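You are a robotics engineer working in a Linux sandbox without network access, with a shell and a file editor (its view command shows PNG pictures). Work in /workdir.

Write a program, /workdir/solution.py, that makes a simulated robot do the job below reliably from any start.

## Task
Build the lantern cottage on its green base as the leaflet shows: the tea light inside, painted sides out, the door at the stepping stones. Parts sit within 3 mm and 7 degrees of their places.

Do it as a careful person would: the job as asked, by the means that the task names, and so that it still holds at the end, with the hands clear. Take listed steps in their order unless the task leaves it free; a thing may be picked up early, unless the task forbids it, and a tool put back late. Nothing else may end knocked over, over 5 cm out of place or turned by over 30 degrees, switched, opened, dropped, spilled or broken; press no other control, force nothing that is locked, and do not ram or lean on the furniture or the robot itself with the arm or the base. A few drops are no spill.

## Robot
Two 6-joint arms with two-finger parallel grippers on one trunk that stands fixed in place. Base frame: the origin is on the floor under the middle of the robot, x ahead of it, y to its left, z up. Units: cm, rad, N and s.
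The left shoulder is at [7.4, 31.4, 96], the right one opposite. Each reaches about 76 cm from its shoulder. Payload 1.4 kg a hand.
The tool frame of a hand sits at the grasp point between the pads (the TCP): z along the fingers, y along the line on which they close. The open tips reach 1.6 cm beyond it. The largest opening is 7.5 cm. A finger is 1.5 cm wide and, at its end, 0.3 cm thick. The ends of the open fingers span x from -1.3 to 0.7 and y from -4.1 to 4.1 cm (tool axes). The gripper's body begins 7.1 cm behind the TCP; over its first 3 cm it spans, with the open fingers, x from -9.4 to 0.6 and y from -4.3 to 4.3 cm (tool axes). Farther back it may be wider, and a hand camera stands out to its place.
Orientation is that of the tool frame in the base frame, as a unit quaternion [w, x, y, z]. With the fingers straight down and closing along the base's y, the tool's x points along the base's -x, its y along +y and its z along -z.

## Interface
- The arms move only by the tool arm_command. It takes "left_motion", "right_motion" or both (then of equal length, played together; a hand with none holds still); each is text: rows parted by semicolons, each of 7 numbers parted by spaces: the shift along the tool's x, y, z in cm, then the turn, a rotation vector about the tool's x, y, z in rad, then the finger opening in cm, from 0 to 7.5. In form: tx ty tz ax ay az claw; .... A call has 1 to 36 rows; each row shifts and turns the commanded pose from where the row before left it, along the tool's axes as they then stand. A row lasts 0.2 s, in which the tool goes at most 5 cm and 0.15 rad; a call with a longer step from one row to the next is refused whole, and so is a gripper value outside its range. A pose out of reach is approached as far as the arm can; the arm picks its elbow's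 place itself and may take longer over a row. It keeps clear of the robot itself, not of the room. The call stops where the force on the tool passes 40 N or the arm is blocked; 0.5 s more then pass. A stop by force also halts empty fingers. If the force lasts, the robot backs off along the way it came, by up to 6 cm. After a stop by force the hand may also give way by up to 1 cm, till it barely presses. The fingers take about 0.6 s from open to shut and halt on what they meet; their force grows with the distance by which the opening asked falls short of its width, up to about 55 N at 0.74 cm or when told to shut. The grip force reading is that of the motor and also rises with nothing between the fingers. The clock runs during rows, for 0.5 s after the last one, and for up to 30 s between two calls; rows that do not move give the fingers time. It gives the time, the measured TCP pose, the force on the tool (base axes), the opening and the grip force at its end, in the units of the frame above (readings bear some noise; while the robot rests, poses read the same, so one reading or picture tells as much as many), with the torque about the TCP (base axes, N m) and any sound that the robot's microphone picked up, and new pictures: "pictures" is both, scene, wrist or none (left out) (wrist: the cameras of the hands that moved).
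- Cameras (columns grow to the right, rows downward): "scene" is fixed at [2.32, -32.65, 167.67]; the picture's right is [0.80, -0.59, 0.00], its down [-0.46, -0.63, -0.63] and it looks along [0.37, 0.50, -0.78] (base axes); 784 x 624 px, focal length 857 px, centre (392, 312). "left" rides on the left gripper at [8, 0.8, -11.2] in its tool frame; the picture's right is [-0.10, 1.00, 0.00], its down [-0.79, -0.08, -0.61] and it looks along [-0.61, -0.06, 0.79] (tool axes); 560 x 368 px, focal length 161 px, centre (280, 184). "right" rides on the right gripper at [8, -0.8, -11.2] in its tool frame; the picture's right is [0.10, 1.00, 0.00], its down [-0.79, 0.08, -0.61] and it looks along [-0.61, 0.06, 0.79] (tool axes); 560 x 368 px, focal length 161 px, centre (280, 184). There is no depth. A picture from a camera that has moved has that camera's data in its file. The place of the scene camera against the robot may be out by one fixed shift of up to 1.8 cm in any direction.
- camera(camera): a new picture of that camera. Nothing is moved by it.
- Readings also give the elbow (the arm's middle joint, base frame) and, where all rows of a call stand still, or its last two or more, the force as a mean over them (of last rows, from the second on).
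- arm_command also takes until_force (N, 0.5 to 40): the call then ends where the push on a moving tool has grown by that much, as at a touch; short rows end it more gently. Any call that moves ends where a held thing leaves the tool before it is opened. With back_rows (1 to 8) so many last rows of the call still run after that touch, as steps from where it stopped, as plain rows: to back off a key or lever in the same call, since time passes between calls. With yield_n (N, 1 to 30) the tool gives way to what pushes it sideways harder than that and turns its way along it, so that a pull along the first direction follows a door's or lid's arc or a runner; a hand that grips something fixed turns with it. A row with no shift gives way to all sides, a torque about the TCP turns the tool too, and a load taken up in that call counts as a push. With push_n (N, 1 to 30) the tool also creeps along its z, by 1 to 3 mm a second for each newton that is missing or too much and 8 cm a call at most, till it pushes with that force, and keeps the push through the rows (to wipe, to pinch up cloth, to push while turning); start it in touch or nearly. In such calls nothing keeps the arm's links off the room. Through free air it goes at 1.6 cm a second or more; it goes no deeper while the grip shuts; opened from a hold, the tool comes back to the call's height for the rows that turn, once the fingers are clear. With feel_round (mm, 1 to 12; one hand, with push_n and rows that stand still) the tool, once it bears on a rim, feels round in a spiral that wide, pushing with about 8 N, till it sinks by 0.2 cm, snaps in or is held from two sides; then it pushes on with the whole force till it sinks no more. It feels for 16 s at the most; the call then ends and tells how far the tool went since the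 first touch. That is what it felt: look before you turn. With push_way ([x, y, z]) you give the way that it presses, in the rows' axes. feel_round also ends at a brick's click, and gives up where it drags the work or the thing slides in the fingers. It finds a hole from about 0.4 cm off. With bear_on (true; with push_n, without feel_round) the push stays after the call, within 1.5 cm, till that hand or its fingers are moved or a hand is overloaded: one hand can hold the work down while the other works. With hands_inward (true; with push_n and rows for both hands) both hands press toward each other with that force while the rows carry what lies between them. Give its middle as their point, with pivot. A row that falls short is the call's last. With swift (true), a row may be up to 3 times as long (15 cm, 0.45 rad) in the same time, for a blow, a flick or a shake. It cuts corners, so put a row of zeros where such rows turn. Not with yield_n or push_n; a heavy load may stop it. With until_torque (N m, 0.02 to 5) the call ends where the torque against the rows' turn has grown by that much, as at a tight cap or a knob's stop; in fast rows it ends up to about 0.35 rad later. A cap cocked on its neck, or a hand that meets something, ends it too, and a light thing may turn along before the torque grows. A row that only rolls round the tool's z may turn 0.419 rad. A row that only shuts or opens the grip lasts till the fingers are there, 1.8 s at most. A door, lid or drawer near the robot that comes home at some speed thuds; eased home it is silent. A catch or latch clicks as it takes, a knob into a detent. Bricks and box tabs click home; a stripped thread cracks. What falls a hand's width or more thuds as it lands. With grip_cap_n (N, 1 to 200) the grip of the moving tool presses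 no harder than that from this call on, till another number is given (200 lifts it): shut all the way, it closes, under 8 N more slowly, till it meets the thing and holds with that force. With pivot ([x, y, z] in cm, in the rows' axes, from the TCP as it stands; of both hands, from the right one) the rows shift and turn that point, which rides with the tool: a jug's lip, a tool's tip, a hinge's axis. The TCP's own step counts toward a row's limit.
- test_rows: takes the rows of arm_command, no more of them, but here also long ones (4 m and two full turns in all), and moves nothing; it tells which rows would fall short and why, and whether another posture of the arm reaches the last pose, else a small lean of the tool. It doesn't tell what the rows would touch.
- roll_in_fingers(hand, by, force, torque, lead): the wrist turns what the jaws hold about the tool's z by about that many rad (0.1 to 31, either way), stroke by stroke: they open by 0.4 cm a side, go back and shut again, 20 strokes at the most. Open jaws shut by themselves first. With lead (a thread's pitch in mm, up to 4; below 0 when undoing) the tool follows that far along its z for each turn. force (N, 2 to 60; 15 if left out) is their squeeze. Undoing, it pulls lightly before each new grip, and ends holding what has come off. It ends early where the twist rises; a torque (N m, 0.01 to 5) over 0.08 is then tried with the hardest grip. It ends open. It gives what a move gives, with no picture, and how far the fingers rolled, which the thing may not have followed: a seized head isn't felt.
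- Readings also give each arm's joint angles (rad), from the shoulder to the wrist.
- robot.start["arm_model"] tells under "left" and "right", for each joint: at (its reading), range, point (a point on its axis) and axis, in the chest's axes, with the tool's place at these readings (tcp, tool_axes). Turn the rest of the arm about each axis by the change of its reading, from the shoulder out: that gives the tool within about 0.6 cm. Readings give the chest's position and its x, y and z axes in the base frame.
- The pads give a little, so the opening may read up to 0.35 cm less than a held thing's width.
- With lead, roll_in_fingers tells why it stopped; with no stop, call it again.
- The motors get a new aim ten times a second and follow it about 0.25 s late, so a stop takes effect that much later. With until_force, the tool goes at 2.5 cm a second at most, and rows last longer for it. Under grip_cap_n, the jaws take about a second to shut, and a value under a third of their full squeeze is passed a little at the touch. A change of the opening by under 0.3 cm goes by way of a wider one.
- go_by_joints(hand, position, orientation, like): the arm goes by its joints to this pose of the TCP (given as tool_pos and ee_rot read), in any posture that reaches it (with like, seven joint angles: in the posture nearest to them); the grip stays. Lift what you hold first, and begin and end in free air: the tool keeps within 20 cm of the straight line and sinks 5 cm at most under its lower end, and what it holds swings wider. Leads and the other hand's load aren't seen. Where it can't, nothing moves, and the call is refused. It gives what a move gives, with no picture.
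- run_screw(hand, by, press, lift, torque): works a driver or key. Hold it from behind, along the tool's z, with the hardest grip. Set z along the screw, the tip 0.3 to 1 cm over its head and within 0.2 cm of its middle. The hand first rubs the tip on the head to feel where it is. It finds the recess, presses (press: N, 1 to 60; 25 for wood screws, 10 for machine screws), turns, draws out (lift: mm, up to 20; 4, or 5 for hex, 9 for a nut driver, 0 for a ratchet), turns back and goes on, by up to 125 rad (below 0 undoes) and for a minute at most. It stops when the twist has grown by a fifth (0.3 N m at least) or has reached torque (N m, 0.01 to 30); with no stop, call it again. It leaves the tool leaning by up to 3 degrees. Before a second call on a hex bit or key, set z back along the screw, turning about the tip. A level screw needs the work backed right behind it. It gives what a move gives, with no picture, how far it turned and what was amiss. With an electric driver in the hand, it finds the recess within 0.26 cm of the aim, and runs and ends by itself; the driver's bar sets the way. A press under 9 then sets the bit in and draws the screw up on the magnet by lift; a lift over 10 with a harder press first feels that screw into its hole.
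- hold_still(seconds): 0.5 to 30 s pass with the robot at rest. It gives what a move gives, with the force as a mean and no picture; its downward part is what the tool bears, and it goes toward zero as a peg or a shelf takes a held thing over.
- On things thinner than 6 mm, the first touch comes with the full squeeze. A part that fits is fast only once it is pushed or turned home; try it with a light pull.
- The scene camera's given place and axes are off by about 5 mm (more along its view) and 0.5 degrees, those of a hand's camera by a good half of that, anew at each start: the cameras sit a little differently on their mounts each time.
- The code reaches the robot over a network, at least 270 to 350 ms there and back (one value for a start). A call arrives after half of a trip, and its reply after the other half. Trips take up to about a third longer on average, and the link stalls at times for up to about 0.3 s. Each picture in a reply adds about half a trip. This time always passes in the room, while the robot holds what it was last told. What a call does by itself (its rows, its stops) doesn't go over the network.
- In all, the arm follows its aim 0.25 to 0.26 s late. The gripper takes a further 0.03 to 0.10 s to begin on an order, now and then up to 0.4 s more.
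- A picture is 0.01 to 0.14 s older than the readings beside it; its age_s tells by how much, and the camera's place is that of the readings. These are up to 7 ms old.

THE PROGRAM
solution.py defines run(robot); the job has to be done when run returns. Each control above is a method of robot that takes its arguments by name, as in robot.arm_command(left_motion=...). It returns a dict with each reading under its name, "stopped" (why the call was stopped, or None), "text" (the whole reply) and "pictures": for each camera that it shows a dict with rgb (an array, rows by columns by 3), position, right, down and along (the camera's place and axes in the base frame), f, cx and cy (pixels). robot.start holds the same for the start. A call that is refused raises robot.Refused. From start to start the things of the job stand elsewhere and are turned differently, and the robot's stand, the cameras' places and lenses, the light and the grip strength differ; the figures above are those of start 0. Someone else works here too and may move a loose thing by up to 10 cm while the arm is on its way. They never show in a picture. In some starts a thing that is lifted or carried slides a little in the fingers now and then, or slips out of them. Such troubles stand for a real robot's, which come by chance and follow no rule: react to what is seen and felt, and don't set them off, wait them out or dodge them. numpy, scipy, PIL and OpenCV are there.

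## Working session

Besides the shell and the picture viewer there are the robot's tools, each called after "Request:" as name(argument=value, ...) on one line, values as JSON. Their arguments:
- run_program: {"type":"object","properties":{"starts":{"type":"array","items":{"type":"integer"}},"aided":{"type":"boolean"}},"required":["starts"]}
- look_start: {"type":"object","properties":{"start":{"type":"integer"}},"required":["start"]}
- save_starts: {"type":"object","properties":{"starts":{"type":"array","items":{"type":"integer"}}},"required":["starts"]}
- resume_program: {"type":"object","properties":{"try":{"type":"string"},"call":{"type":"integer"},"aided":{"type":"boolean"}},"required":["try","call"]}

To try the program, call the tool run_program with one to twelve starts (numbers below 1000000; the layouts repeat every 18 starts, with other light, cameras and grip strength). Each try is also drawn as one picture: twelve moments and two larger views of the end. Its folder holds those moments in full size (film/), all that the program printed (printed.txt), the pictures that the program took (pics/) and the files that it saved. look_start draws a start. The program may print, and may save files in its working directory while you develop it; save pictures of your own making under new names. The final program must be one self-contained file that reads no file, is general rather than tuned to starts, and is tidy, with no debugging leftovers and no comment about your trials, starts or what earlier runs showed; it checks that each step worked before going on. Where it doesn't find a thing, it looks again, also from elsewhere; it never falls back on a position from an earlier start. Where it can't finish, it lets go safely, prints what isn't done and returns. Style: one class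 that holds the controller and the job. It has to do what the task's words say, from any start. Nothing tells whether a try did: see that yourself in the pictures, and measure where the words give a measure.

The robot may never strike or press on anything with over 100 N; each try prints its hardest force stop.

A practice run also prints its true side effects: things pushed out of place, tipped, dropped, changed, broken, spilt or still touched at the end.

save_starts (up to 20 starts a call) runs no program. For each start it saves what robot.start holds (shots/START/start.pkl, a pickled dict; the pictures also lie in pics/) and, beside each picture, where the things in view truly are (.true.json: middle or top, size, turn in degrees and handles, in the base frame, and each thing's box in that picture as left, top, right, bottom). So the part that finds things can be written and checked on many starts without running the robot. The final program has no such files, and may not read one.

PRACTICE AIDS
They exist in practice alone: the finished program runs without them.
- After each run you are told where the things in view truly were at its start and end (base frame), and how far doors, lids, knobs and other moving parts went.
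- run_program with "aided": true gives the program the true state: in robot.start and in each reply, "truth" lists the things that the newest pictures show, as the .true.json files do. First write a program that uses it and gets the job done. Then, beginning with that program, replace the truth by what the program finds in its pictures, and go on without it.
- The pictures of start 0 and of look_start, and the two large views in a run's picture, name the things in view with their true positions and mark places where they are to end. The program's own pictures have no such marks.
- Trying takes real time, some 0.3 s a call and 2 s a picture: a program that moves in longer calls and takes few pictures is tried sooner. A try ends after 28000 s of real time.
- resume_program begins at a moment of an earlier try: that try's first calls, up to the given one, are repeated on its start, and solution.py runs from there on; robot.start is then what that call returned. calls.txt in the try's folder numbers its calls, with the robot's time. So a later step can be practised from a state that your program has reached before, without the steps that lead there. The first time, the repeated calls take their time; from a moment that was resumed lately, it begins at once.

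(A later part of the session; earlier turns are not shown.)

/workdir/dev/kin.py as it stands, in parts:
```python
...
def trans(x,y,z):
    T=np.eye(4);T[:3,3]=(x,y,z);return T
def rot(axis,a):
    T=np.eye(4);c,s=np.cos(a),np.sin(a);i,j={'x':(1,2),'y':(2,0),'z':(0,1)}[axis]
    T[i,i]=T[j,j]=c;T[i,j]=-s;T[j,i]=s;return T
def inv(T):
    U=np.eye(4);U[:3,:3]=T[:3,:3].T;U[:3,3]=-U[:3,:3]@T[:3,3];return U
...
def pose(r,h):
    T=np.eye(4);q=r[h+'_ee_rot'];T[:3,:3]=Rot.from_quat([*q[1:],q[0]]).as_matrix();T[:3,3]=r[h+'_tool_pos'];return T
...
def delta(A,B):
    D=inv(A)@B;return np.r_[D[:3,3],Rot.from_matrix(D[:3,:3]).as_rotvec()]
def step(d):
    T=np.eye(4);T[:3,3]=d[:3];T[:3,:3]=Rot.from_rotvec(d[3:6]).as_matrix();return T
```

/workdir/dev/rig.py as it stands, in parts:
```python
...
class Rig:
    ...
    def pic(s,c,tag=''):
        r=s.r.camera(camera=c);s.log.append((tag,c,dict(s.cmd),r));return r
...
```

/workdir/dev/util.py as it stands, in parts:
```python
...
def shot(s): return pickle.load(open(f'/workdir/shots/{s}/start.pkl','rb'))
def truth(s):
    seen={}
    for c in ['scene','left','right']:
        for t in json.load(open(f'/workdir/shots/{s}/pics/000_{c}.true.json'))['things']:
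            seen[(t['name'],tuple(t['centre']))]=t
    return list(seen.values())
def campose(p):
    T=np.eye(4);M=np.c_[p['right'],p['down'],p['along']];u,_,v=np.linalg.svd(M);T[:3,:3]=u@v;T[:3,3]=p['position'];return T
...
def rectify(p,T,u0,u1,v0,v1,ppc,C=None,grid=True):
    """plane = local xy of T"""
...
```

View /workdir/tmp/a.png

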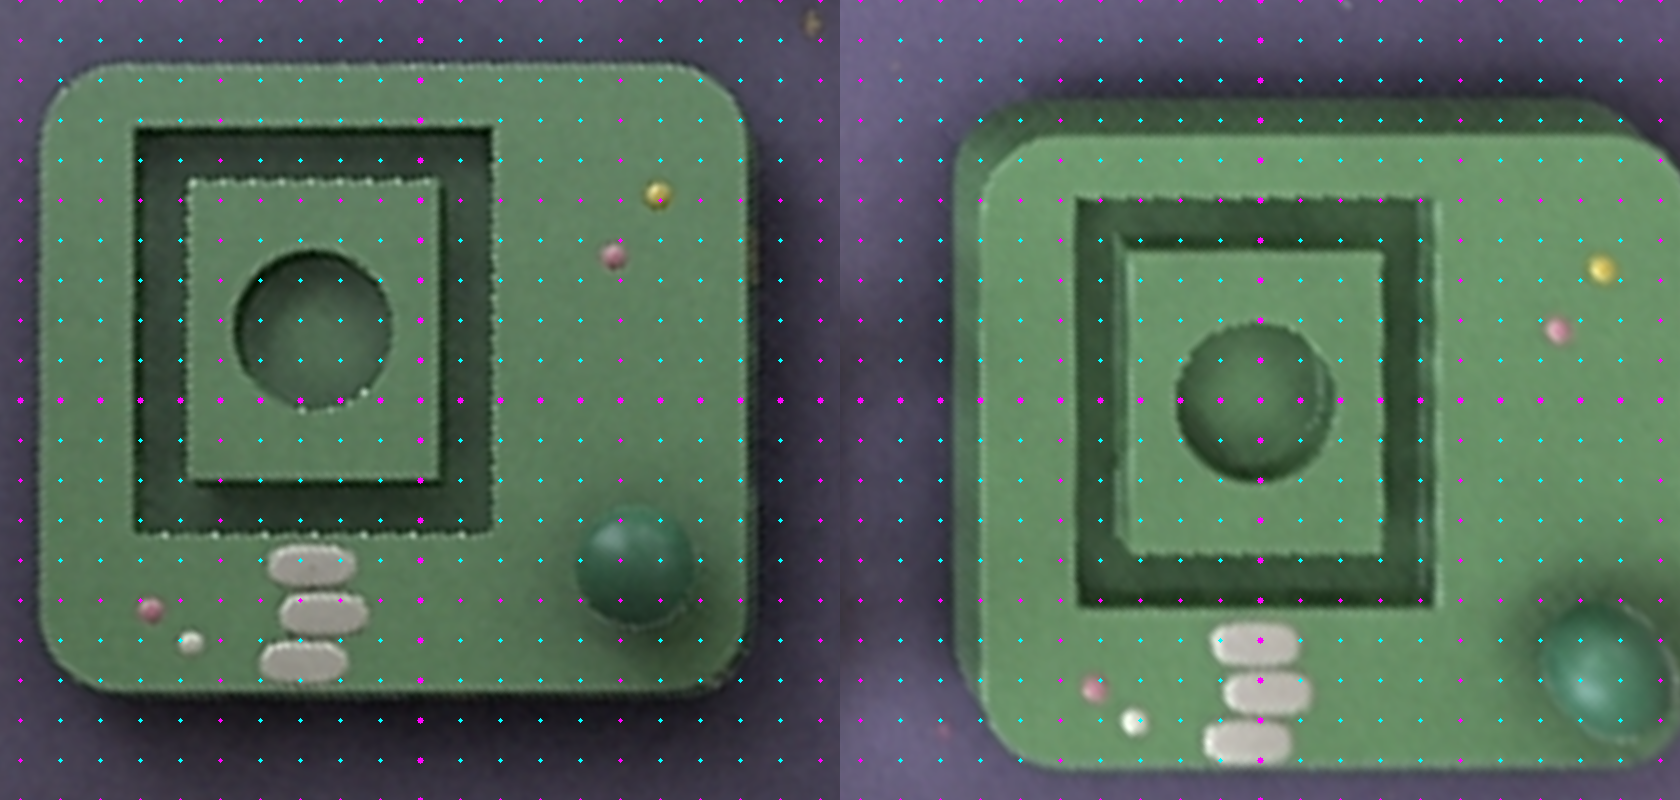

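View /workdir/tmp/b.png

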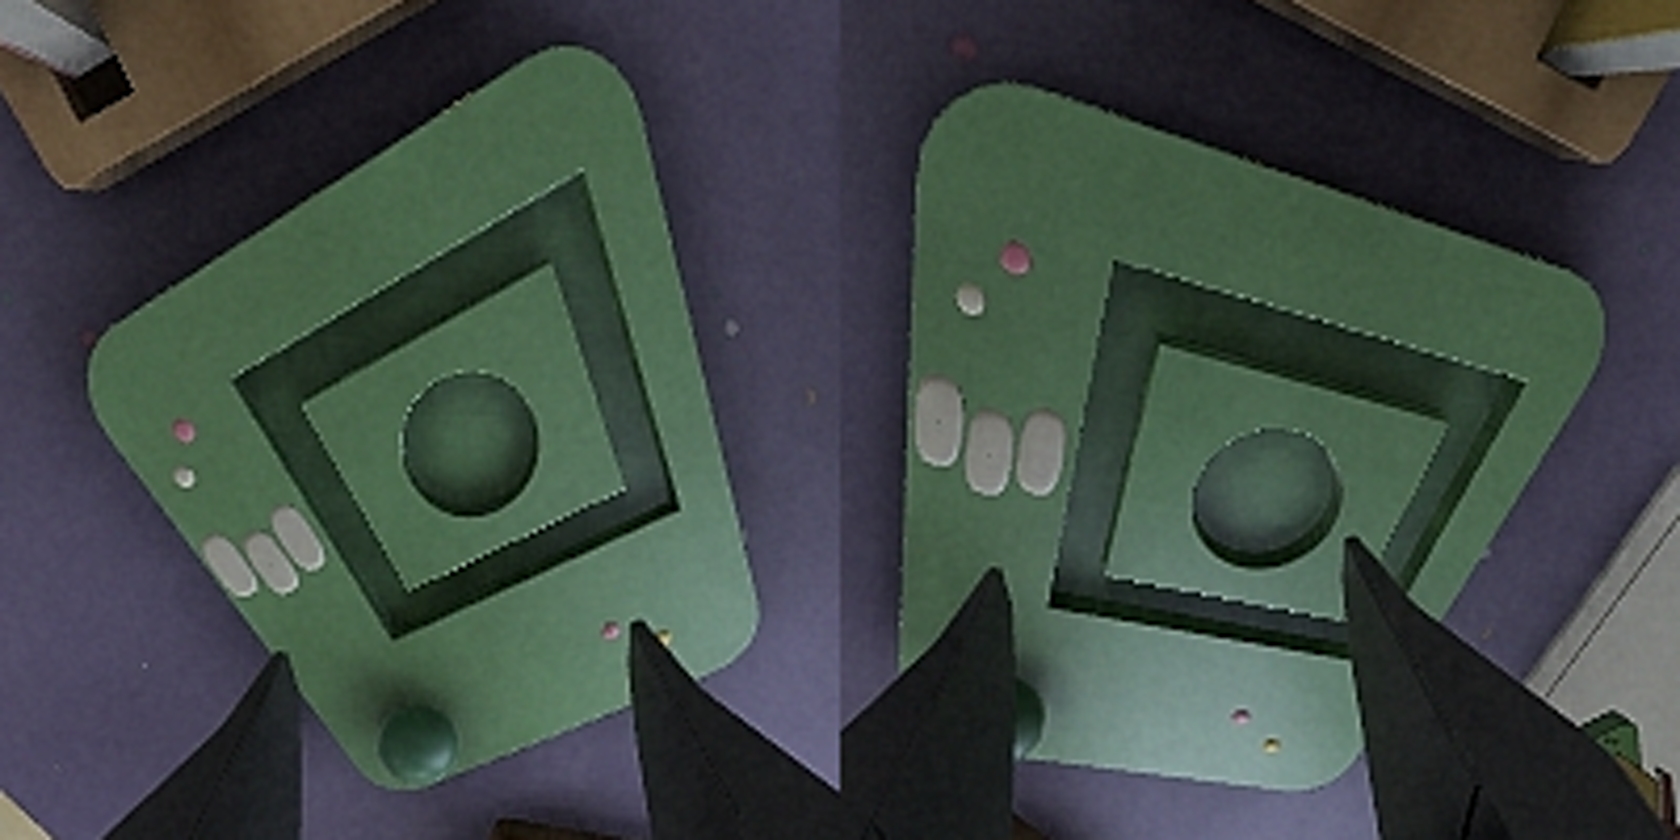

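```bash
cd /workdir; cat > tmp/r2.py <<'E'
import sys;sys.path.insert(0,'dev')
from util import *
def face(s,name,k=0,off=-.6):
    p=shot(s)['pictures']['scene'];t=[t for t in truth(s) if t['name']==name][k]
    T=trans(*t['centre'][:2],74.7)@rot('z',np.radians(t['yaw']))@trans(0,off,0)@rot('x',np.pi/2)
    return rectify(p,T,-7,7,-3,13,36)
r1=np.hstack([face(9,'door gable'),face(10,'door gable'),face(1,'window gable'),face(9,'cottage wall',1)])
out=[]
for s in [12,15,11,5]:
    p=shot(s)['pictures']['scene'];t=[t for t in truth(s) if t['name']=='cottage roof'][0]
    T=trans(*t['centre'][:2],81)@rot('z',np.radians(t['yaw']))
    out.append(rectify(p,T,-7,7,-8,8,36))
cv2.imwrite('tmp/a.png',np.vstack([r1,np.hstack(out)])[:,:,::-1])
def crop(s,x,y,w=130,h=110,k=4): return cv2.resize(shot(s)['pictures']['scene']['rgb'][y:y+h,x:x+w],None,fx=k,fy=k,interpolation=cv2.INTER_CUBIC)
L=pickle.load(open('runs/003_start4/log.pkl','rb'))
def cw(i,x,y,w=130,h=110,k=4): return cv2.resize(list(L[i][3]['pictures'].values())[0]['rgb'][y:y+h,x:x+w],None,fx=k,fy=k,interpolation=cv2.INTER_CUBIC)
cv2.imwrite('tmp/b.png',np.vstack([np.hstack([crop(1,245,275),crop(6,235,140),crop(14,295,65),crop(0,205,140)]),np.hstack([cw(96,130,70),cw(94,205,130),cw(102,225,80),cw(99,220,60)])])[:,:,::-1])
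E
python3 tmp/r2.py
```

```text
(no output)
```

View /workdir/tmp/a.png

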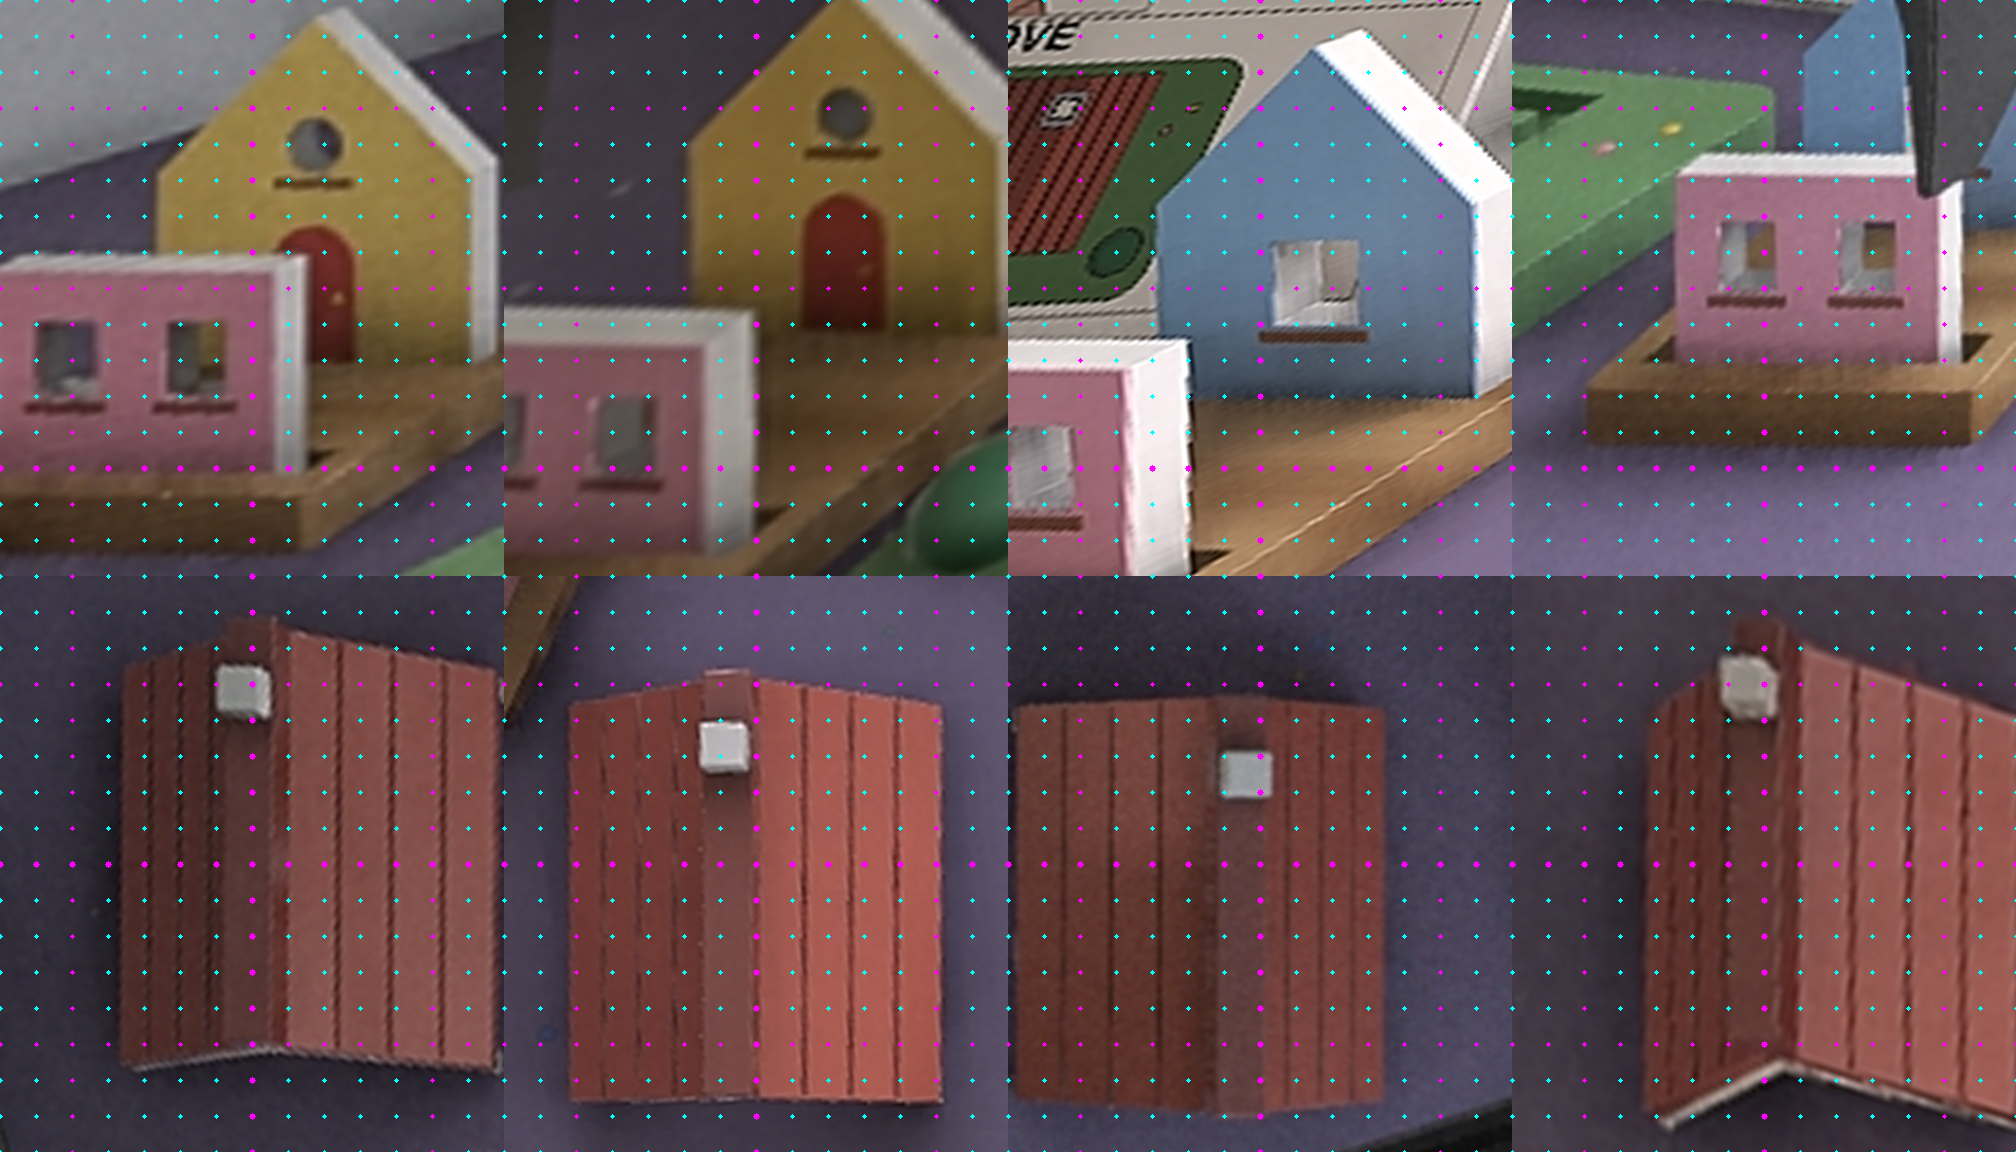

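View /workdir/tmp/b.png

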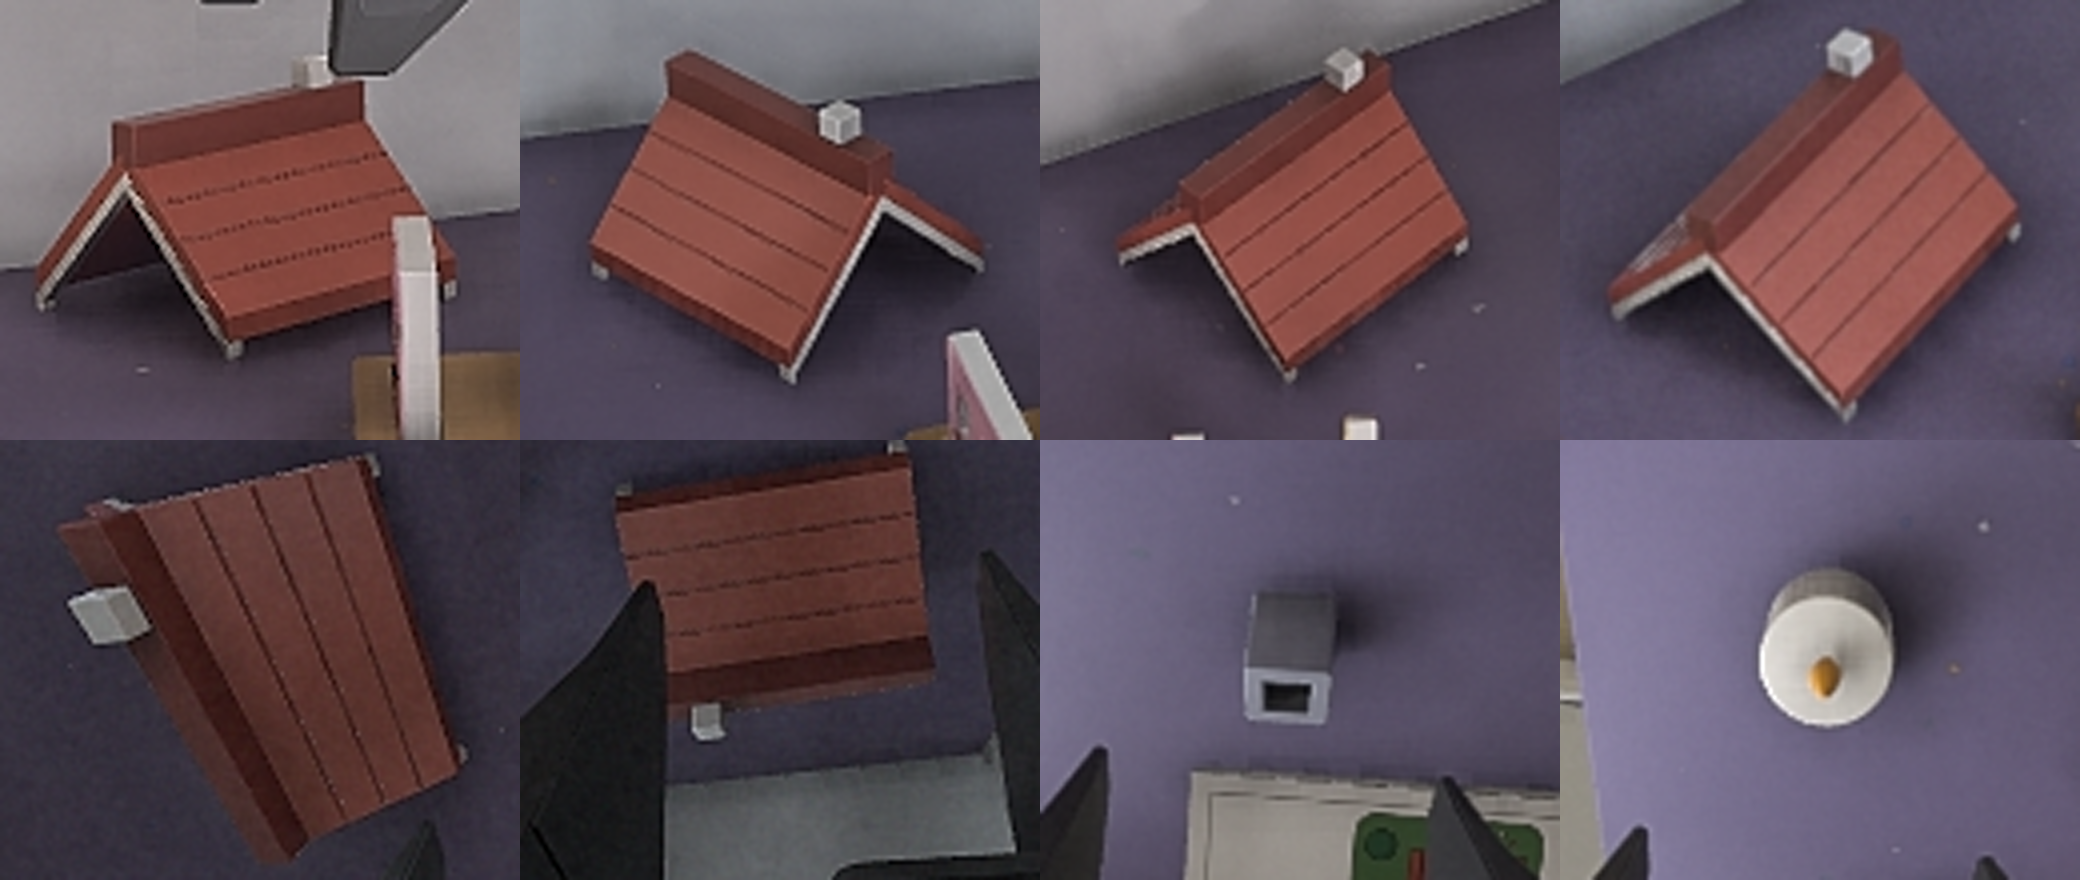

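```bash
cd /workdir
cat > dev/vis.py <<'E'
import cv2
from kin import *
MATS=['table','green','groove','bush','white','roof','ridge','pink','yellow','blue','wood','slot','grey','hole','flame','door','sill','dark','paper','any']
M={m:i for i,m in enumerate(MATS)}
class Piece:
    """convex solid lofted through rings"""
    def __init__(s,rings,mat,caps=None,cuts=(),seen=True):
        V=np.array(rings,float);k,n=V.shape[:2];s.V=V.reshape(-1,3);s.cuts=list(cuts);c=s.V.mean(0)
        F=[[i*n+j,i*n+(j+1)%n,(i+1)*n+(j+1)%n,(i+1)*n+j] for i in range(k-1) for j in range(n)]+[list(range(n)),list(range((k-1)*n,k*n))]
        N=[];ed={}
        for fi,f in enumerate(F):
            P=s.V[f];v=np.cross(P,np.roll(P,-1,0)).sum(0);v/=np.linalg.norm(v)
            N.append(v if v@(P.mean(0)-c)>0 else -v)
            for a,b in zip(f,f[1:]+f[:1]): ed.setdefault((min(a,b),max(a,b)),[]).append(fi)
        s.N=np.array(N);s.D=np.array([(s.V[f]@v).max() for f,v in zip(F,N)])
        s.mat=np.array([M[mat]]*(len(F)-2)+[M[m] for m in (caps or (mat,mat))])
        s.E=s.V[np.array(list(ed))];s.EN=s.N[np.array(list(ed.values()))];s.seen=seen
        s.c=c;s.r=np.linalg.norm(s.V-c,axis=1).max()
    def span(s,o,d,grow=0.):
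        den=d@s.N.T;den[np.abs(den)<1e-9]=1e-9
        t=(s.D+grow-s.N@o)/den
        lo=np.where(den<0,t,-1e9);hi=np.where(den>0,t,1e9);i=lo.argmax(1);j=hi.argmin(1);k=np.arange(len(d))
        return lo[k,i],hi[k,j],i,j
    def cast(s,o,d):
        a,b,i,_=s.span(o,d);n=s.N[i];m=s.mat[i]
        for c in s.cuts:
            p,q,_,j=c.span(o,d,1e-3);k=(p<=a)&(a<q)
            a=np.where(k,q,a);n[k]=-c.N[j[k]];m[k]=c.mat[j[k]]
        return np.where((a<b)&(a>0),a,np.inf),n,m
def near(o,d,c,r):
    v=c-o;q=v@v-r*r
    return np.arange(len(d)) if q<=0 else np.nonzero(d@v>np.sqrt(q))[0]
class Model:
    def __init__(s,pieces):
        s.pieces=pieces;al=[q for p in pieces if p.seen for q in [p]+p.cuts]
        s.E=np.concatenate([p.E for p in al]+[np.zeros((0,2,3))]);s.EN=np.concatenate([p.EN for p in al]+[np.zeros((0,2,3))])
        s.smooth=(s.EN[:,0]*s.EN[:,1]).sum(1)>.8
        s.V=np.concatenate([p.V for p in pieces]);s.c=(s.V.min(0)+s.V.max(0))/2;s.r=np.linalg.norm(s.V-s.c,axis=1).max()
def upright(poly,z0,z1,mat,**k): return Piece([[(x,y,z) for x,y in poly] for z in (z0,z1)],mat,**k)
def facing(poly,y0,y1,mat,**k): return Piece([[(x,y,z) for x,z in poly] for y in (y0,y1)],mat,**k)
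def rect(w,h,x=0,y=0): return [(x-w/2,y-h/2),(x+w/2,y-h/2),(x+w/2,y+h/2),(x-w/2,y+h/2)]
def ring(r,x=0,y=0,n=24): return [(x+r*np.cos(a),y+r*np.sin(a)) for a in np.arange(n)*2*np.pi/n]
def rounded(w,h,r,x=0,y=0,n=5):
    return [(cx+r*np.cos(a),cy+r*np.sin(a)) for k,(cx,cy) in enumerate(rect(w-2*r,h-2*r,x,y)) for a in (k+2+np.linspace(0,1,n))*np.pi/2]
def egg(r,h,x,y,z,mat,n=12): return Piece([[(u,v,z-h*np.cos(a)) for u,v in ring(r*np.sin(a),x,y,n)] for a in np.linspace(.25,np.pi-.25,7)],mat)

class Node:
    def __init__(s,name,T,sigma=None,parent=None,model=None):
        s.name,s.parent,s.model=name,parent,model;s.set(T,sigma)
    def set(s,T,sigma=None):
        s.T=T.copy();s.T0=T.copy()
        s.cov=None if sigma is None else np.diag(np.r_[sigma[:3],np.radians(sigma[3:])]**2)
    def world(s): return s.T if s.parent is None else s.parent.world()@s.T
    def chain(s): return [s]+(s.parent.chain() if s.parent else [])
def apply(T,X): return X@T[:3,:3].T+T[:3,3]
def logc(c): return np.log(np.maximum(c,0)+8.)
class View:
    def __init__(s,pic,node,bodies):
        s.node,s.bodies=node,bodies;s.f=pic['f'];s.c=np.array([pic['cx']-.5,pic['cy']-.5]);s.rgb=pic['rgb'];s.img=pic['rgb'].astype(np.float32);s.h,s.w=s.img.shape[:2]
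    def project(s,Y): return Y[...,:2]/np.maximum(Y[...,2:],1e-3)*s.f+s.c
    def rays(s,u):
        d=np.c_[(u-s.c)/s.f,np.ones(len(u))];return d/np.linalg.norm(d,axis=1,keepdims=True)
    def cast(s,u,bodies=None):
        C=s.node.world();d=s.rays(u);dw=d@C[:3,:3].T
        t=np.where(dw[:,2]<-.05,(74-C[2,3])/np.minimum(dw[:,2],-.05),1e4);n=np.tile([0.,0,1],(len(u),1));m=np.where(t<1e4,M['table'],M['any']);who=np.full(len(u),-1)
        for bi,b in enumerate(s.bodies if bodies is None else bodies):
            W=b.world();L=inv(W)@C;o=L[:3,3];k=near(np.zeros(3),d,apply(inv(L),b.model.c),b.model.r)
            if not len(k): continue
            dl=d[k]@L[:3,:3].T
            for p in b.model.pieces:
                j=near(o,dl,p.c,p.r)
                if not len(j): continue
                tt,nn,mm=p.cast(o,dl[j]);i=k[j];g=tt<t[i];i=i[g]
                t[i]=tt[g];n[i]=nn[g]@W[:3,:3].T;m[i]=mm[g];who[i]=bi
        return t,n,m,who
    def sample(s,u):
        u=u.astype(np.float32);sh=u.shape[:-1];u=u.reshape(sh[0],-1,2)
        return cv2.remap(s.img,u[...,0],u[...,1],cv2.INTER_LINEAR,borderMode=cv2.BORDER_REPLICATE).reshape(*sh,3)
    def edges(s,which=None,gap=2.5):
        Ci=inv(s.node.world());out=[]
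        for bi,b in enumerate(s.bodies):
            if (which is not None and b not in which) or not len(b.model.E): continue
            L=Ci@b.world();o=inv(L)[:3,3];mo=b.model
            front=np.einsum('ekj,ej->ek',mo.EN,o-mo.E[:,0])>0
            Y=apply(L,mo.E);U=s.project(Y);ln=np.linalg.norm(U[:,1]-U[:,0],axis=1)
            ok=(~mo.smooth|(front[:,0]!=front[:,1]))&(Y[...,2].min(1)>1)&(ln>.7)
            cnt=np.where(ok,np.clip(np.round(ln/gap),1,60),0).astype(int);e=np.repeat(np.arange(len(ln)),cnt)
            fr=(np.arange(len(e))-np.repeat(np.cumsum(cnt)-cnt,cnt)+.5)/cnt[e]
            X=mo.E[e,0]+fr[:,None]*(mo.E[e,1]-mo.E[e,0]);Yc=apply(L,X);tg=(U[e,1]-U[e,0])/ln[e,None]
            out.append((np.full(len(e),bi),e,fr,X,s.project(Yc),np.c_[-tg[:,1],tg[:,0]],np.linalg.norm(Yc,axis=1),np.minimum(ln[e]/cnt[e]/gap,1)))
        S=dict(zip(['body','edge','frac','X','u','n','t','w'],map(np.concatenate,zip(*out))))
        u=S['u'];S=pick(S,(u>3).all(1)&(u[:,0]<s.w-4)&(u[:,1]<s.h-4))
        S=pick(S,s.cast(S['u'])[0]>S['t']-.04)
        n=len(S['u']);offs=np.array([-2.,-.5,.5,2.])
        t,nn,m,who=s.cast((S['u'][:,None]+offs[:,None]*S['n'][:,None]).reshape(-1,2));t=t.reshape(n,4);nn=nn.reshape(n,4,3);m=m.reshape(n,4);who=who.reshape(n,4)
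        px=S['t']/s.f
        differ=lambda i,j:(m[:,i]!=m[:,j])|((nn[:,i]*nn[:,j]).sum(1)<.8)
        own=(who[:,1:3]==S['body'][:,None])&(np.abs(t[:,1:3]-S['t'][:,None])<.1+6*px[:,None])
        ok=differ(1,2)&own.any(1)
        mine=np.array([b.name.startswith('hand') for b in s.bodies]+[False])
        ok&=mine[S['body']]|~mine[who].any(1)
        S['thin']=np.c_[differ(0,1),differ(2,3)];S['mat']=m;S['nz']=nn[:,:,2]
        return pick(S,ok)
def pick(S,k): return {a:v[k] for a,v in S.items()}

COL=dict(table=(100,88,128),green=(92,138,94),groove=(45,75,48),bush=(42,100,70),white=(185,183,182),roof=(140,68,62),ridge=(110,55,52),pink=(160,95,118),yellow=(150,118,45),blue=(75,105,140),
   wood=(125,90,55),slot=(45,32,22),grey=(120,120,140),hole=(35,33,42),flame=(190,125,45),door=(115,38,30),sill=(75,42,28),dark=(38,38,40),paper=(160,155,150),any=(110,110,110))
MEAN=logc(np.array([COL[m] for m in MATS],float))
def chroma(l): return np.stack([l[...,0]-l[...,1],l[...,2]-l[...,1]],-1)
def misfit(l,m):
    """chroma distance to the material, which gloss may wash out"""
    c=chroma(l);mu=chroma(MEAN[m]);k=np.clip((c*mu).sum(-1)/((mu*mu).sum(-1)+1e-4),.55,1.35)
    d=((c-k[...,None]*mu)**2).sum(-1)/.11**2+((l.mean(-1)-MEAN[m].mean(-1))/.6)**2
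    return np.where(m==M['any'],3.,d)
def measure(v,S,reach,K=3):
    st=.5;o=np.arange(-reach-2,reach+2.01,st);tg=np.c_[S['n'][:,1],-S['n'][:,0]]
    P=sum(v.sample(S['u'][:,None]+o[:,None]*S['n'][:,None]+a*tg[:,None]) for a in (-.9,0,.9))/3
    g=np.linalg.norm((P[:,2:]-P[:,:-2])*2+np.pad(P[:,4:]-P[:,:-4],((0,0),(1,1),(0,0))),axis=2)[:,3:-3]/4
    A=logc((P[:,:-8]+P[:,1:-7])/2);B=logc((P[:,8:]+P[:,7:-1])/2);o=o[4:-4]
    m=S['mat'][:,:,None]
    fa=np.minimum(misfit(A,m[:,0]),misfit(A,m[:,1]));fb=np.minimum(misfit(B,m[:,3]),misfit(B,m[:,2]))
    con=np.linalg.norm(A-B,axis=2)
    want=(MEAN[S['mat'][:,2]]-MEAN[S['mat'][:,1]]);wc=chroma(want);got=B-A
    turn=((chroma(got)*wc[:,None]).sum(-1)+.15*got.mean(-1)*want.mean(-1)[:,None])/((wc*wc).sum(-1)+.15*want.mean(-1)**2+.02)[:,None]
    size=((wc*wc).sum(-1)+.15*want.mean(-1)**2);size=(size/(size+.02))[:,None]
    q=(.1+np.exp(-fa/4))*(.1+np.exp(-fb/4))*con**2/(con**2+.25**2)*g*g/(g*g+25)*(1-size+size*np.clip(turn*2.5,.02,1))
    pk=np.zeros_like(g,bool);pk[:,1:-1]=(g[:,1:-1]>g[:,:-2])&(g[:,1:-1]>=g[:,2:])
    q=np.where(pk,q,0);j=np.clip(np.argsort(-q,1)[:,:K],1,len(o)-2);i=np.arange(len(q))[:,None]
    a,b,c=g[i,j-1],g[i,j],g[i,j+1]
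    S['off']=o[j]+st*np.clip((a-c)/np.minimum(2*(a-2*b+c),-1e-6),-.5,.5);S['q']=q[i,j]
    S['w']=S['w']*np.where(S['thin'].any(1),.25,1)
    return S
def linearise(v,S,col,n):
    C=v.node.world();Xw=np.zeros((len(S['u']),3));ids=np.unique(S['body'])
    for bi in ids: k=S['body']==bi;Xw[k]=apply(v.bodies[bi].world(),S['X'][k])
    Y=apply(inv(C),Xw);r=((v.project(Y)-S['u'])*S['n']).sum(1)
    G=(np.c_[S['n'],-(S['n']*Y[:,:2]).sum(1)/Y[:,2]]*v.f/Y[:,2:])@C[:3,:3].T
    J=np.zeros((len(r),n))
    def add(node,k,sg):
        if node in col:
            W=node.world();g=G[k]@W[:3,:3];J[k,col[node]:col[node]+6]+=sg*np.c_[g,np.cross(apply(inv(W),Xw[k]),g)]
    for bi in ids:
        for nd in v.bodies[bi].chain(): add(nd,S['body']==bi,1)
    for nd in v.node.chain(): add(nd,slice(None),-1)
    return r,J
def weigh(S,r,sig):
    d=r[:,None]-S['off'];p=S['q']*np.exp(-.5*(d/sig)**2);tot=p.sum(1)
    return (p*d).sum(1)/(tot+1e-12),S['w']*tot/(tot+.04)
def fit(views,free,plan=((6,(3,2,1.4)),(3,(1.2,.8,.6)),(2,(.6,.5,.5))),which=None):
    col={nd:6*i for i,nd in enumerate(free)};n=6*len(free);P=np.zeros((n,n))
    for nd,c in col.items(): P[c:c+6,c:c+6]=np.linalg.inv(nd.cov)
    for reach,sigs in plan:
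        SS=[v.edges(which,2.5 if reach<4 else 4) for v in views];use=[(v,measure(v,S,reach)) for v,S in zip(views,SS) if len(S['u'])]
        for sig in np.repeat(sigs,2):
            H=P.copy();g=P@np.concatenate([delta(nd.T0,nd.T) for nd in free])
            for v,S in use:
                r,J=linearise(v,S,col,n);r,w=weigh(S,r,sig);S['r'],S['hit']=r,w;w=w/max(sig,.7)**2
                H+=J.T@(J*w[:,None]);g+=J.T@(w*r)
            x=-np.linalg.solve(H,g)
            for nd,c in col.items(): nd.T=nd.T@step(x[c:c+6])
    return use,np.linalg.inv(H),col
def draw(v,S,k=3,box=None):
    a=cv2.resize(v.rgb,None,fx=k,fy=k,interpolation=cv2.INTER_CUBIC)
    C=inv(v.node.world())
    for i in range(len(S['u'])):
        u=v.project(apply(C@v.bodies[S['body'][i]].world(),S['X'][i]));h=S['hit'][i]/S['w'][i] if 'hit' in S else 1
        cv2.circle(a,tuple(np.round(((u+.5)*k-.5)*16).astype(int).tolist()),14,(0,255,255) if h>.5 else (255,0,0),-1,cv2.LINE_AA,4)
    return a if box is None else a[box[1]*k:box[3]*k,box[0]*k:box[2]*k]
E
cat > dev/geo.py <<'E'
from vis import *
G=dict(bw=17.6,bd=15.6,br=2.,bh=2.,hx=-2.,hy=1.2,gw=8.95,gd=10.15,iw=6.27,id=7.5,gz=1.1,wr=1.98,wz=1.2,bx=5.6,by=-4.9,bz=2.95,bur=1.4,
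 s1x=-2.05,s1y=-4.65,s2x=-1.75,s2y=-5.85,s3x=-2.25,s3y=-7.05,sw=2.2,sd=1.05,sh=.08,
 th=1.2,gaw=8.8,gah=6.2,gat=10.6,ww=7.5,wh=6.1,wx=1.7,wz0=2.9,wz1=4.9,wws=1.6,bwz0=2.9,bwz1=5.3,bww=2.4,dz=7.0,dr=.75,dw=2.3,dh=3.6,
 stw=11.,sth=1.6,str_=.6,slw=9.1,sld=1.4,sly=3.5,
 rl=11.4,rw=5.3,rz0=.45,rz1=1.2,rb=1.2,rzb=5.9,rzt=7.7,rin=5.6,pw=1.2,py=3.6,pz=8.9,tl=11.6,tw=.5,tx=5.35,tz=.55,tin=5.05,
 cw=2.3,ch=2.8,ci=1.35,lr=1.9,lh=1.8,fr=.42,fh=.85,fz=2.85,
 lw=42.,ly=-9.65,lz=.1,lty=4.,ltz=26.5)
def models(G):
    g=type('g',(),G);m={}
    hx,hy=g.hx,g.hy
    sh=lambda P:[(x-hx,y-hy) for x,y in P]
    m['base']=Model([upright(sh(rounded(g.bw,g.bd,g.br)),0,g.bh,'green',cuts=[upright(rect(g.gw,g.gd),g.gz,g.bh,'groove')]),
        upright(rect(g.iw,g.id),g.gz-.01,g.bh,'groove',caps=('groove','green'),cuts=[upright(ring(g.wr),g.wz,g.bh,'groove')]),
        egg(g.bur,g.bur,g.bx-hx,g.by-hy,g.bz,'bush',16)]+[upright(sh(rounded(g.sw,g.sd,.45,x,y,3)),g.bh,g.bh+g.sh,'white') for x,y in ((g.s1x,g.s1y),(g.s2x,g.s2y),(g.s3x,g.s3y))])
    t=g.th/2;gable=[(-g.gaw/2,0),(g.gaw/2,0),(g.gaw/2,g.gah),(0,g.gat),(-g.gaw/2,g.gah)]
    pane=lambda P:facing(P,-t,t,'white')
    mark=lambda P,c:facing(P,-t-.02,-t+.02,c,seen=c=='door')
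    m['wall']=Model([facing(rect(g.ww,g.wh,0,g.wh/2),-t,t,'white',caps=('pink','white'),cuts=[pane(rect(g.wws,g.wz1-g.wz0,x,(g.wz0+g.wz1)/2)) for x in (-g.wx,g.wx)])]+[mark(rect(2.2,.3,x,g.wz0-.25),'sill') for x in (-g.wx,g.wx)])
    m['window gable']=Model([facing(gable,-t,t,'white',caps=('blue','white'),cuts=[pane(rect(g.bww,g.bwz1-g.bwz0,0,(g.bwz0+g.bwz1)/2))]),mark(rect(3,.3,0,g.bwz0-.25),'sill')])
    m['door gable']=Model([facing(gable,-t,t,'white',caps=('yellow','white'),cuts=[pane(ring(g.dr,0,g.dz,12))]),mark(rect(2.1,.3,0,g.dz-1.05),'sill'),
        mark([(-g.dw/2,.9),(g.dw/2,.9)]+[(g.dw/2*np.cos(a),g.dh+g.dw/2*np.sin(a)) for a in np.linspace(0,np.pi,7)],'door')])
    m['stand']=Model([upright(rounded(g.stw,g.stw,g.str_,n=4),0,g.sth,'wood',cuts=[upright(rect(g.slw,g.sld,0,y),.7,g.sth,'slot') for y in (-g.sly,g.sly)])])
    b=g.rb/2
    m['roof']=Model([facing([(s*g.rw,g.rz0),(s*g.rw,g.rz1),(s*b,g.rzb),(0,g.rzb),(0,g.rin)],-g.rl/2,g.rl/2,'roof') for s in (-1,1)]+
        [upright(rect(g.rb,g.rl),g.rzb,g.rzt,'ridge'),upright(rect(g.pw,g.pw,0,g.py),g.rzt,g.pz,'white')]+
        [facing([(s*g.tx,0),(s*g.tx,g.tz),(0,g.rin),(0,g.tin)],e*(g.tl/2-g.tw),e*g.tl/2,'white') for s in (-1,1) for e in (-1,1)])
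    m['chimney']=Model([upright(rect(g.cw,g.cw),0,g.ch,'grey',cuts=[upright(rect(g.ci,g.ci),0,g.ch,'hole')])])
    m['tea light']=Model([upright(ring(g.lr),0,g.lh,'white'),egg(g.fr,g.fh,0,0,g.fz,'flame',10)])
    m['leaflet']=Model([Piece([[(x,y,z) for y,z in ((g.ly,g.lz),(g.ly+.25,g.lz-.1),(g.lty+.25,g.ltz-.1),(g.lty,g.ltz))] for x in (-g.lw/2,g.lw/2)],'paper')])
    return m
KIND={'cottage base':'base','door gable':'door gable','window gable':'window gable','cottage wall':'wall','cottage roof':'roof','chimney':'chimney','electric tea light':'tea light','slotted stand':'stand','leaflet':'leaflet'}
def bodies_from_truth(tr,mo,G,sig=(.04,.04,.002,.01,.01,.4)):
    B=[];tr=[t for t in tr if t['name'] in KIND]
    for t in tr:
        k=KIND[t['name']];T=trans(*t['centre'][:2],t['foot_top_z'][0])@rot('z',np.radians(t['yaw']))
        if k=='base': T=T@trans(G['hx'],G['hy'],0)
        if k=='stand': continue
        B.append(Node(k,T,sig,model=mo[k]))
        if 'gable' in k: B.append(Node('stand',T@trans(0,-3.5,-.7),sig,model=mo['stand']))
    return B
E
cat > tmp/f1.py <<'E'
import sys,time;sys.path.insert(0,'dev')
from util import *
from geo import *
mo=models(G);out=[]
for s in [1,12,0,6]:
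    p=shot(s)['pictures']['scene'];B=bodies_from_truth(truth(s),mo,G)
    cam=Node('cam',campose(p),(2,2,2,.6,.6,.6));v=View(p,cam,B)
    t=time.time()
    use,cov,col=fit([v],[cam],plan=((25,(15,10,7,5)),(10,(4,3,2)),(4,(2,1.2,.8)),(2,(.6,.5))))
    S=use[0][1];print(s,time.time()-t,delta(cam.T0,cam.T)*[1,1,1,57,57,57],len(S['u']),S['hit'].sum()/S['w'].sum(),np.sqrt(np.average(S['r']**2,weights=S['hit'])))
    cv2.imwrite(f'tmp/s{s}.png',draw(v,S,3)[:,:,::-1])
a=cv2.imread('tmp/s1.png');cv2.imwrite('tmp/a.png',a[800:1700,700:])
E
python3 tmp/f1.py
```

```text
1 0.18457341194152832 [-1.12  0.53  1.56 -0.11  0.46  0.06] 2159 0.8057977410806603 0.447647035682955
12 0.17295169830322266 [-0.2   2.08  0.53  0.67  0.06 -0.01] 2074 0.8177916881142597 0.3423044678694116
0 0.17396020889282227 [ 0.27  1.22 -0.26 -0.29  0.18  0.15] 2193 0.8845040109991847 0.35864895605437436
6 0.16960716247558594 [ 0.18  0.65 -0.68 -0.3   0.65 -0.62] 2004 0.8468701120817649 0.36567062329258687
```

View /workdir/tmp/a.png

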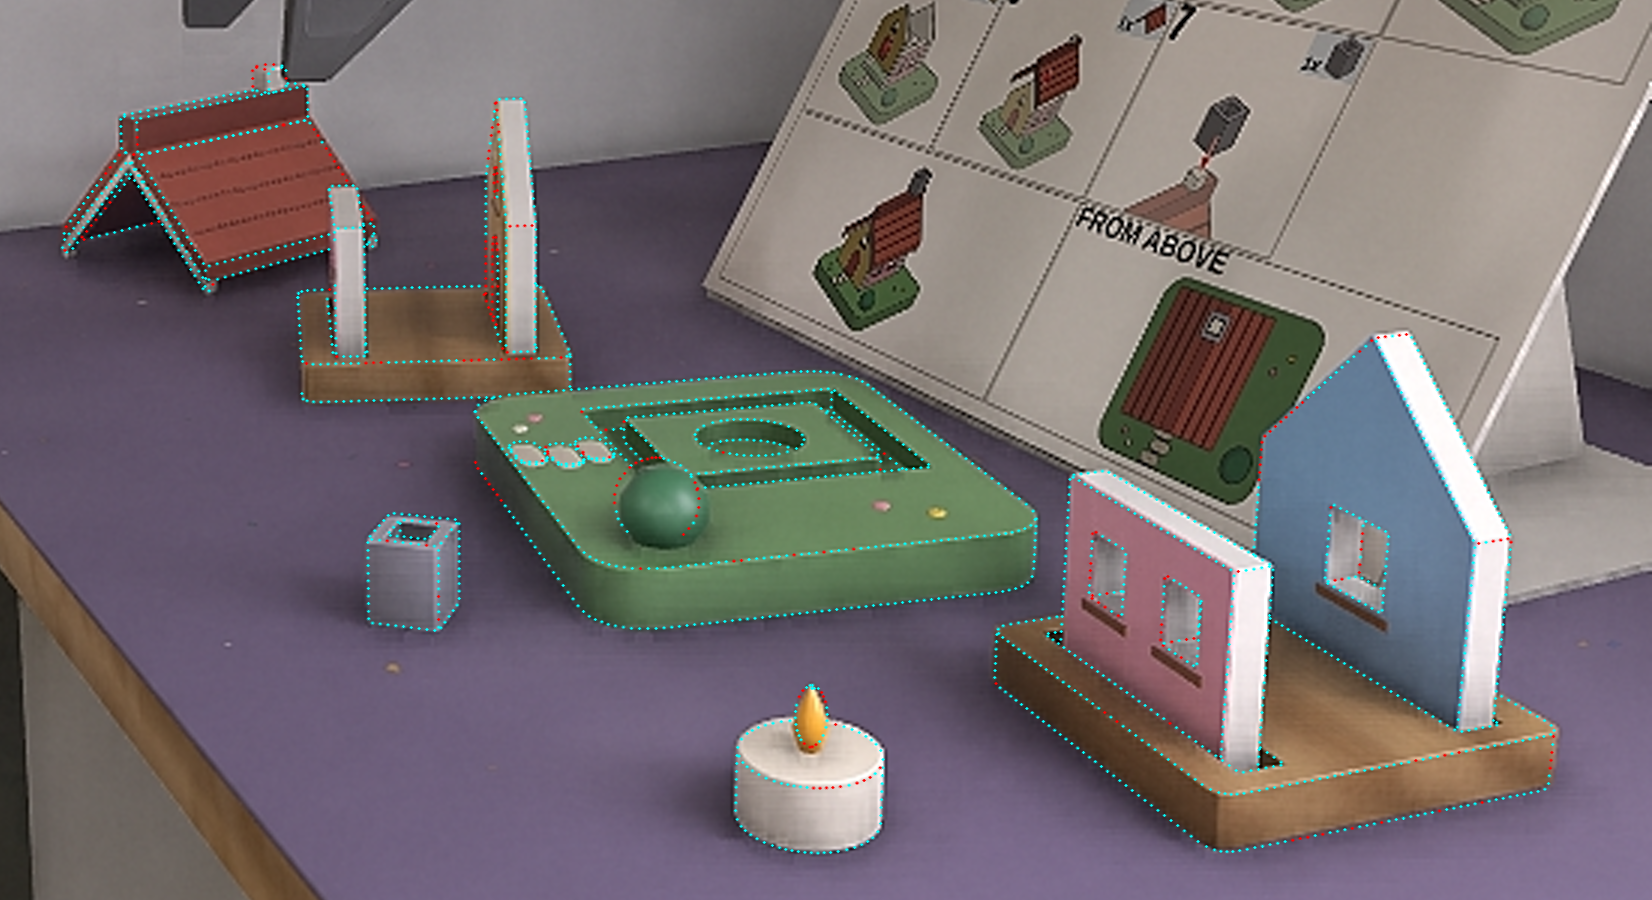

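```bash
cd /workdir; cat > tmp/g1.py <<'E'
import sys,time;sys.path.insert(0,'dev')
from util import *
from geo import *
mo=models(G);out=[]
for s,h in [(1,'right'),(6,'left'),(9,'right'),(8,'right'),(15,'right'),(11,'right')]:
    d=shot(s);p=d['pictures']['scene'];B=bodies_from_truth(truth(s),mo,G)
    cam=Node('cam',campose(p),(2,2,2,.6,.6,.6));v=View(p,cam,B)
    fit([v],[cam],plan=((25,(15,10,7,5)),(10,(4,3,2)),(4,(2,1.2,.8)),(2,(.6,.5))))
    T=pose(d,h)
    if s in (1,6): P=T@trans(0,-3.75 if s==1 else -3.75,0)@rot('x',-np.pi/2);a=rectify(p,P,-14,14,-4,24,22,cam.T)
    elif s==9: P=T@rot('x',-np.pi/2)@rot('y',-np.pi/2);a=rectify(p,P,-14,14,-4,24,22,cam.T)
    else: P=T@trans(0,0,-8)@rot('x',np.pi);a=rectify(p,P,-14,14,-14,14,22,cam.T)
    out.append((255*(a/255.)**.6).astype(np.uint8))
cv2.imwrite('tmp/a.png',np.vstack([np.hstack(out[:3]),np.hstack(out[3:])])[:,:,::-1])
L=pickle.load(open('runs/003_start4/log.pkl','rb'))
f=lambda i:(255*(cv2.resize(list(L[i][3]['pictures'].values())[0]['rgb'][140:368,140:420],None,fx=3.2,fy=3.2,interpolation=cv2.INTER_CUBIC)/255.)**.55).astype(np.uint8)
cv2.imwrite('tmp/b.png',np.hstack([f(102),f(111)])[:,:,::-1])
E
python3 tmp/g1.py
```

```text
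(no output)
```

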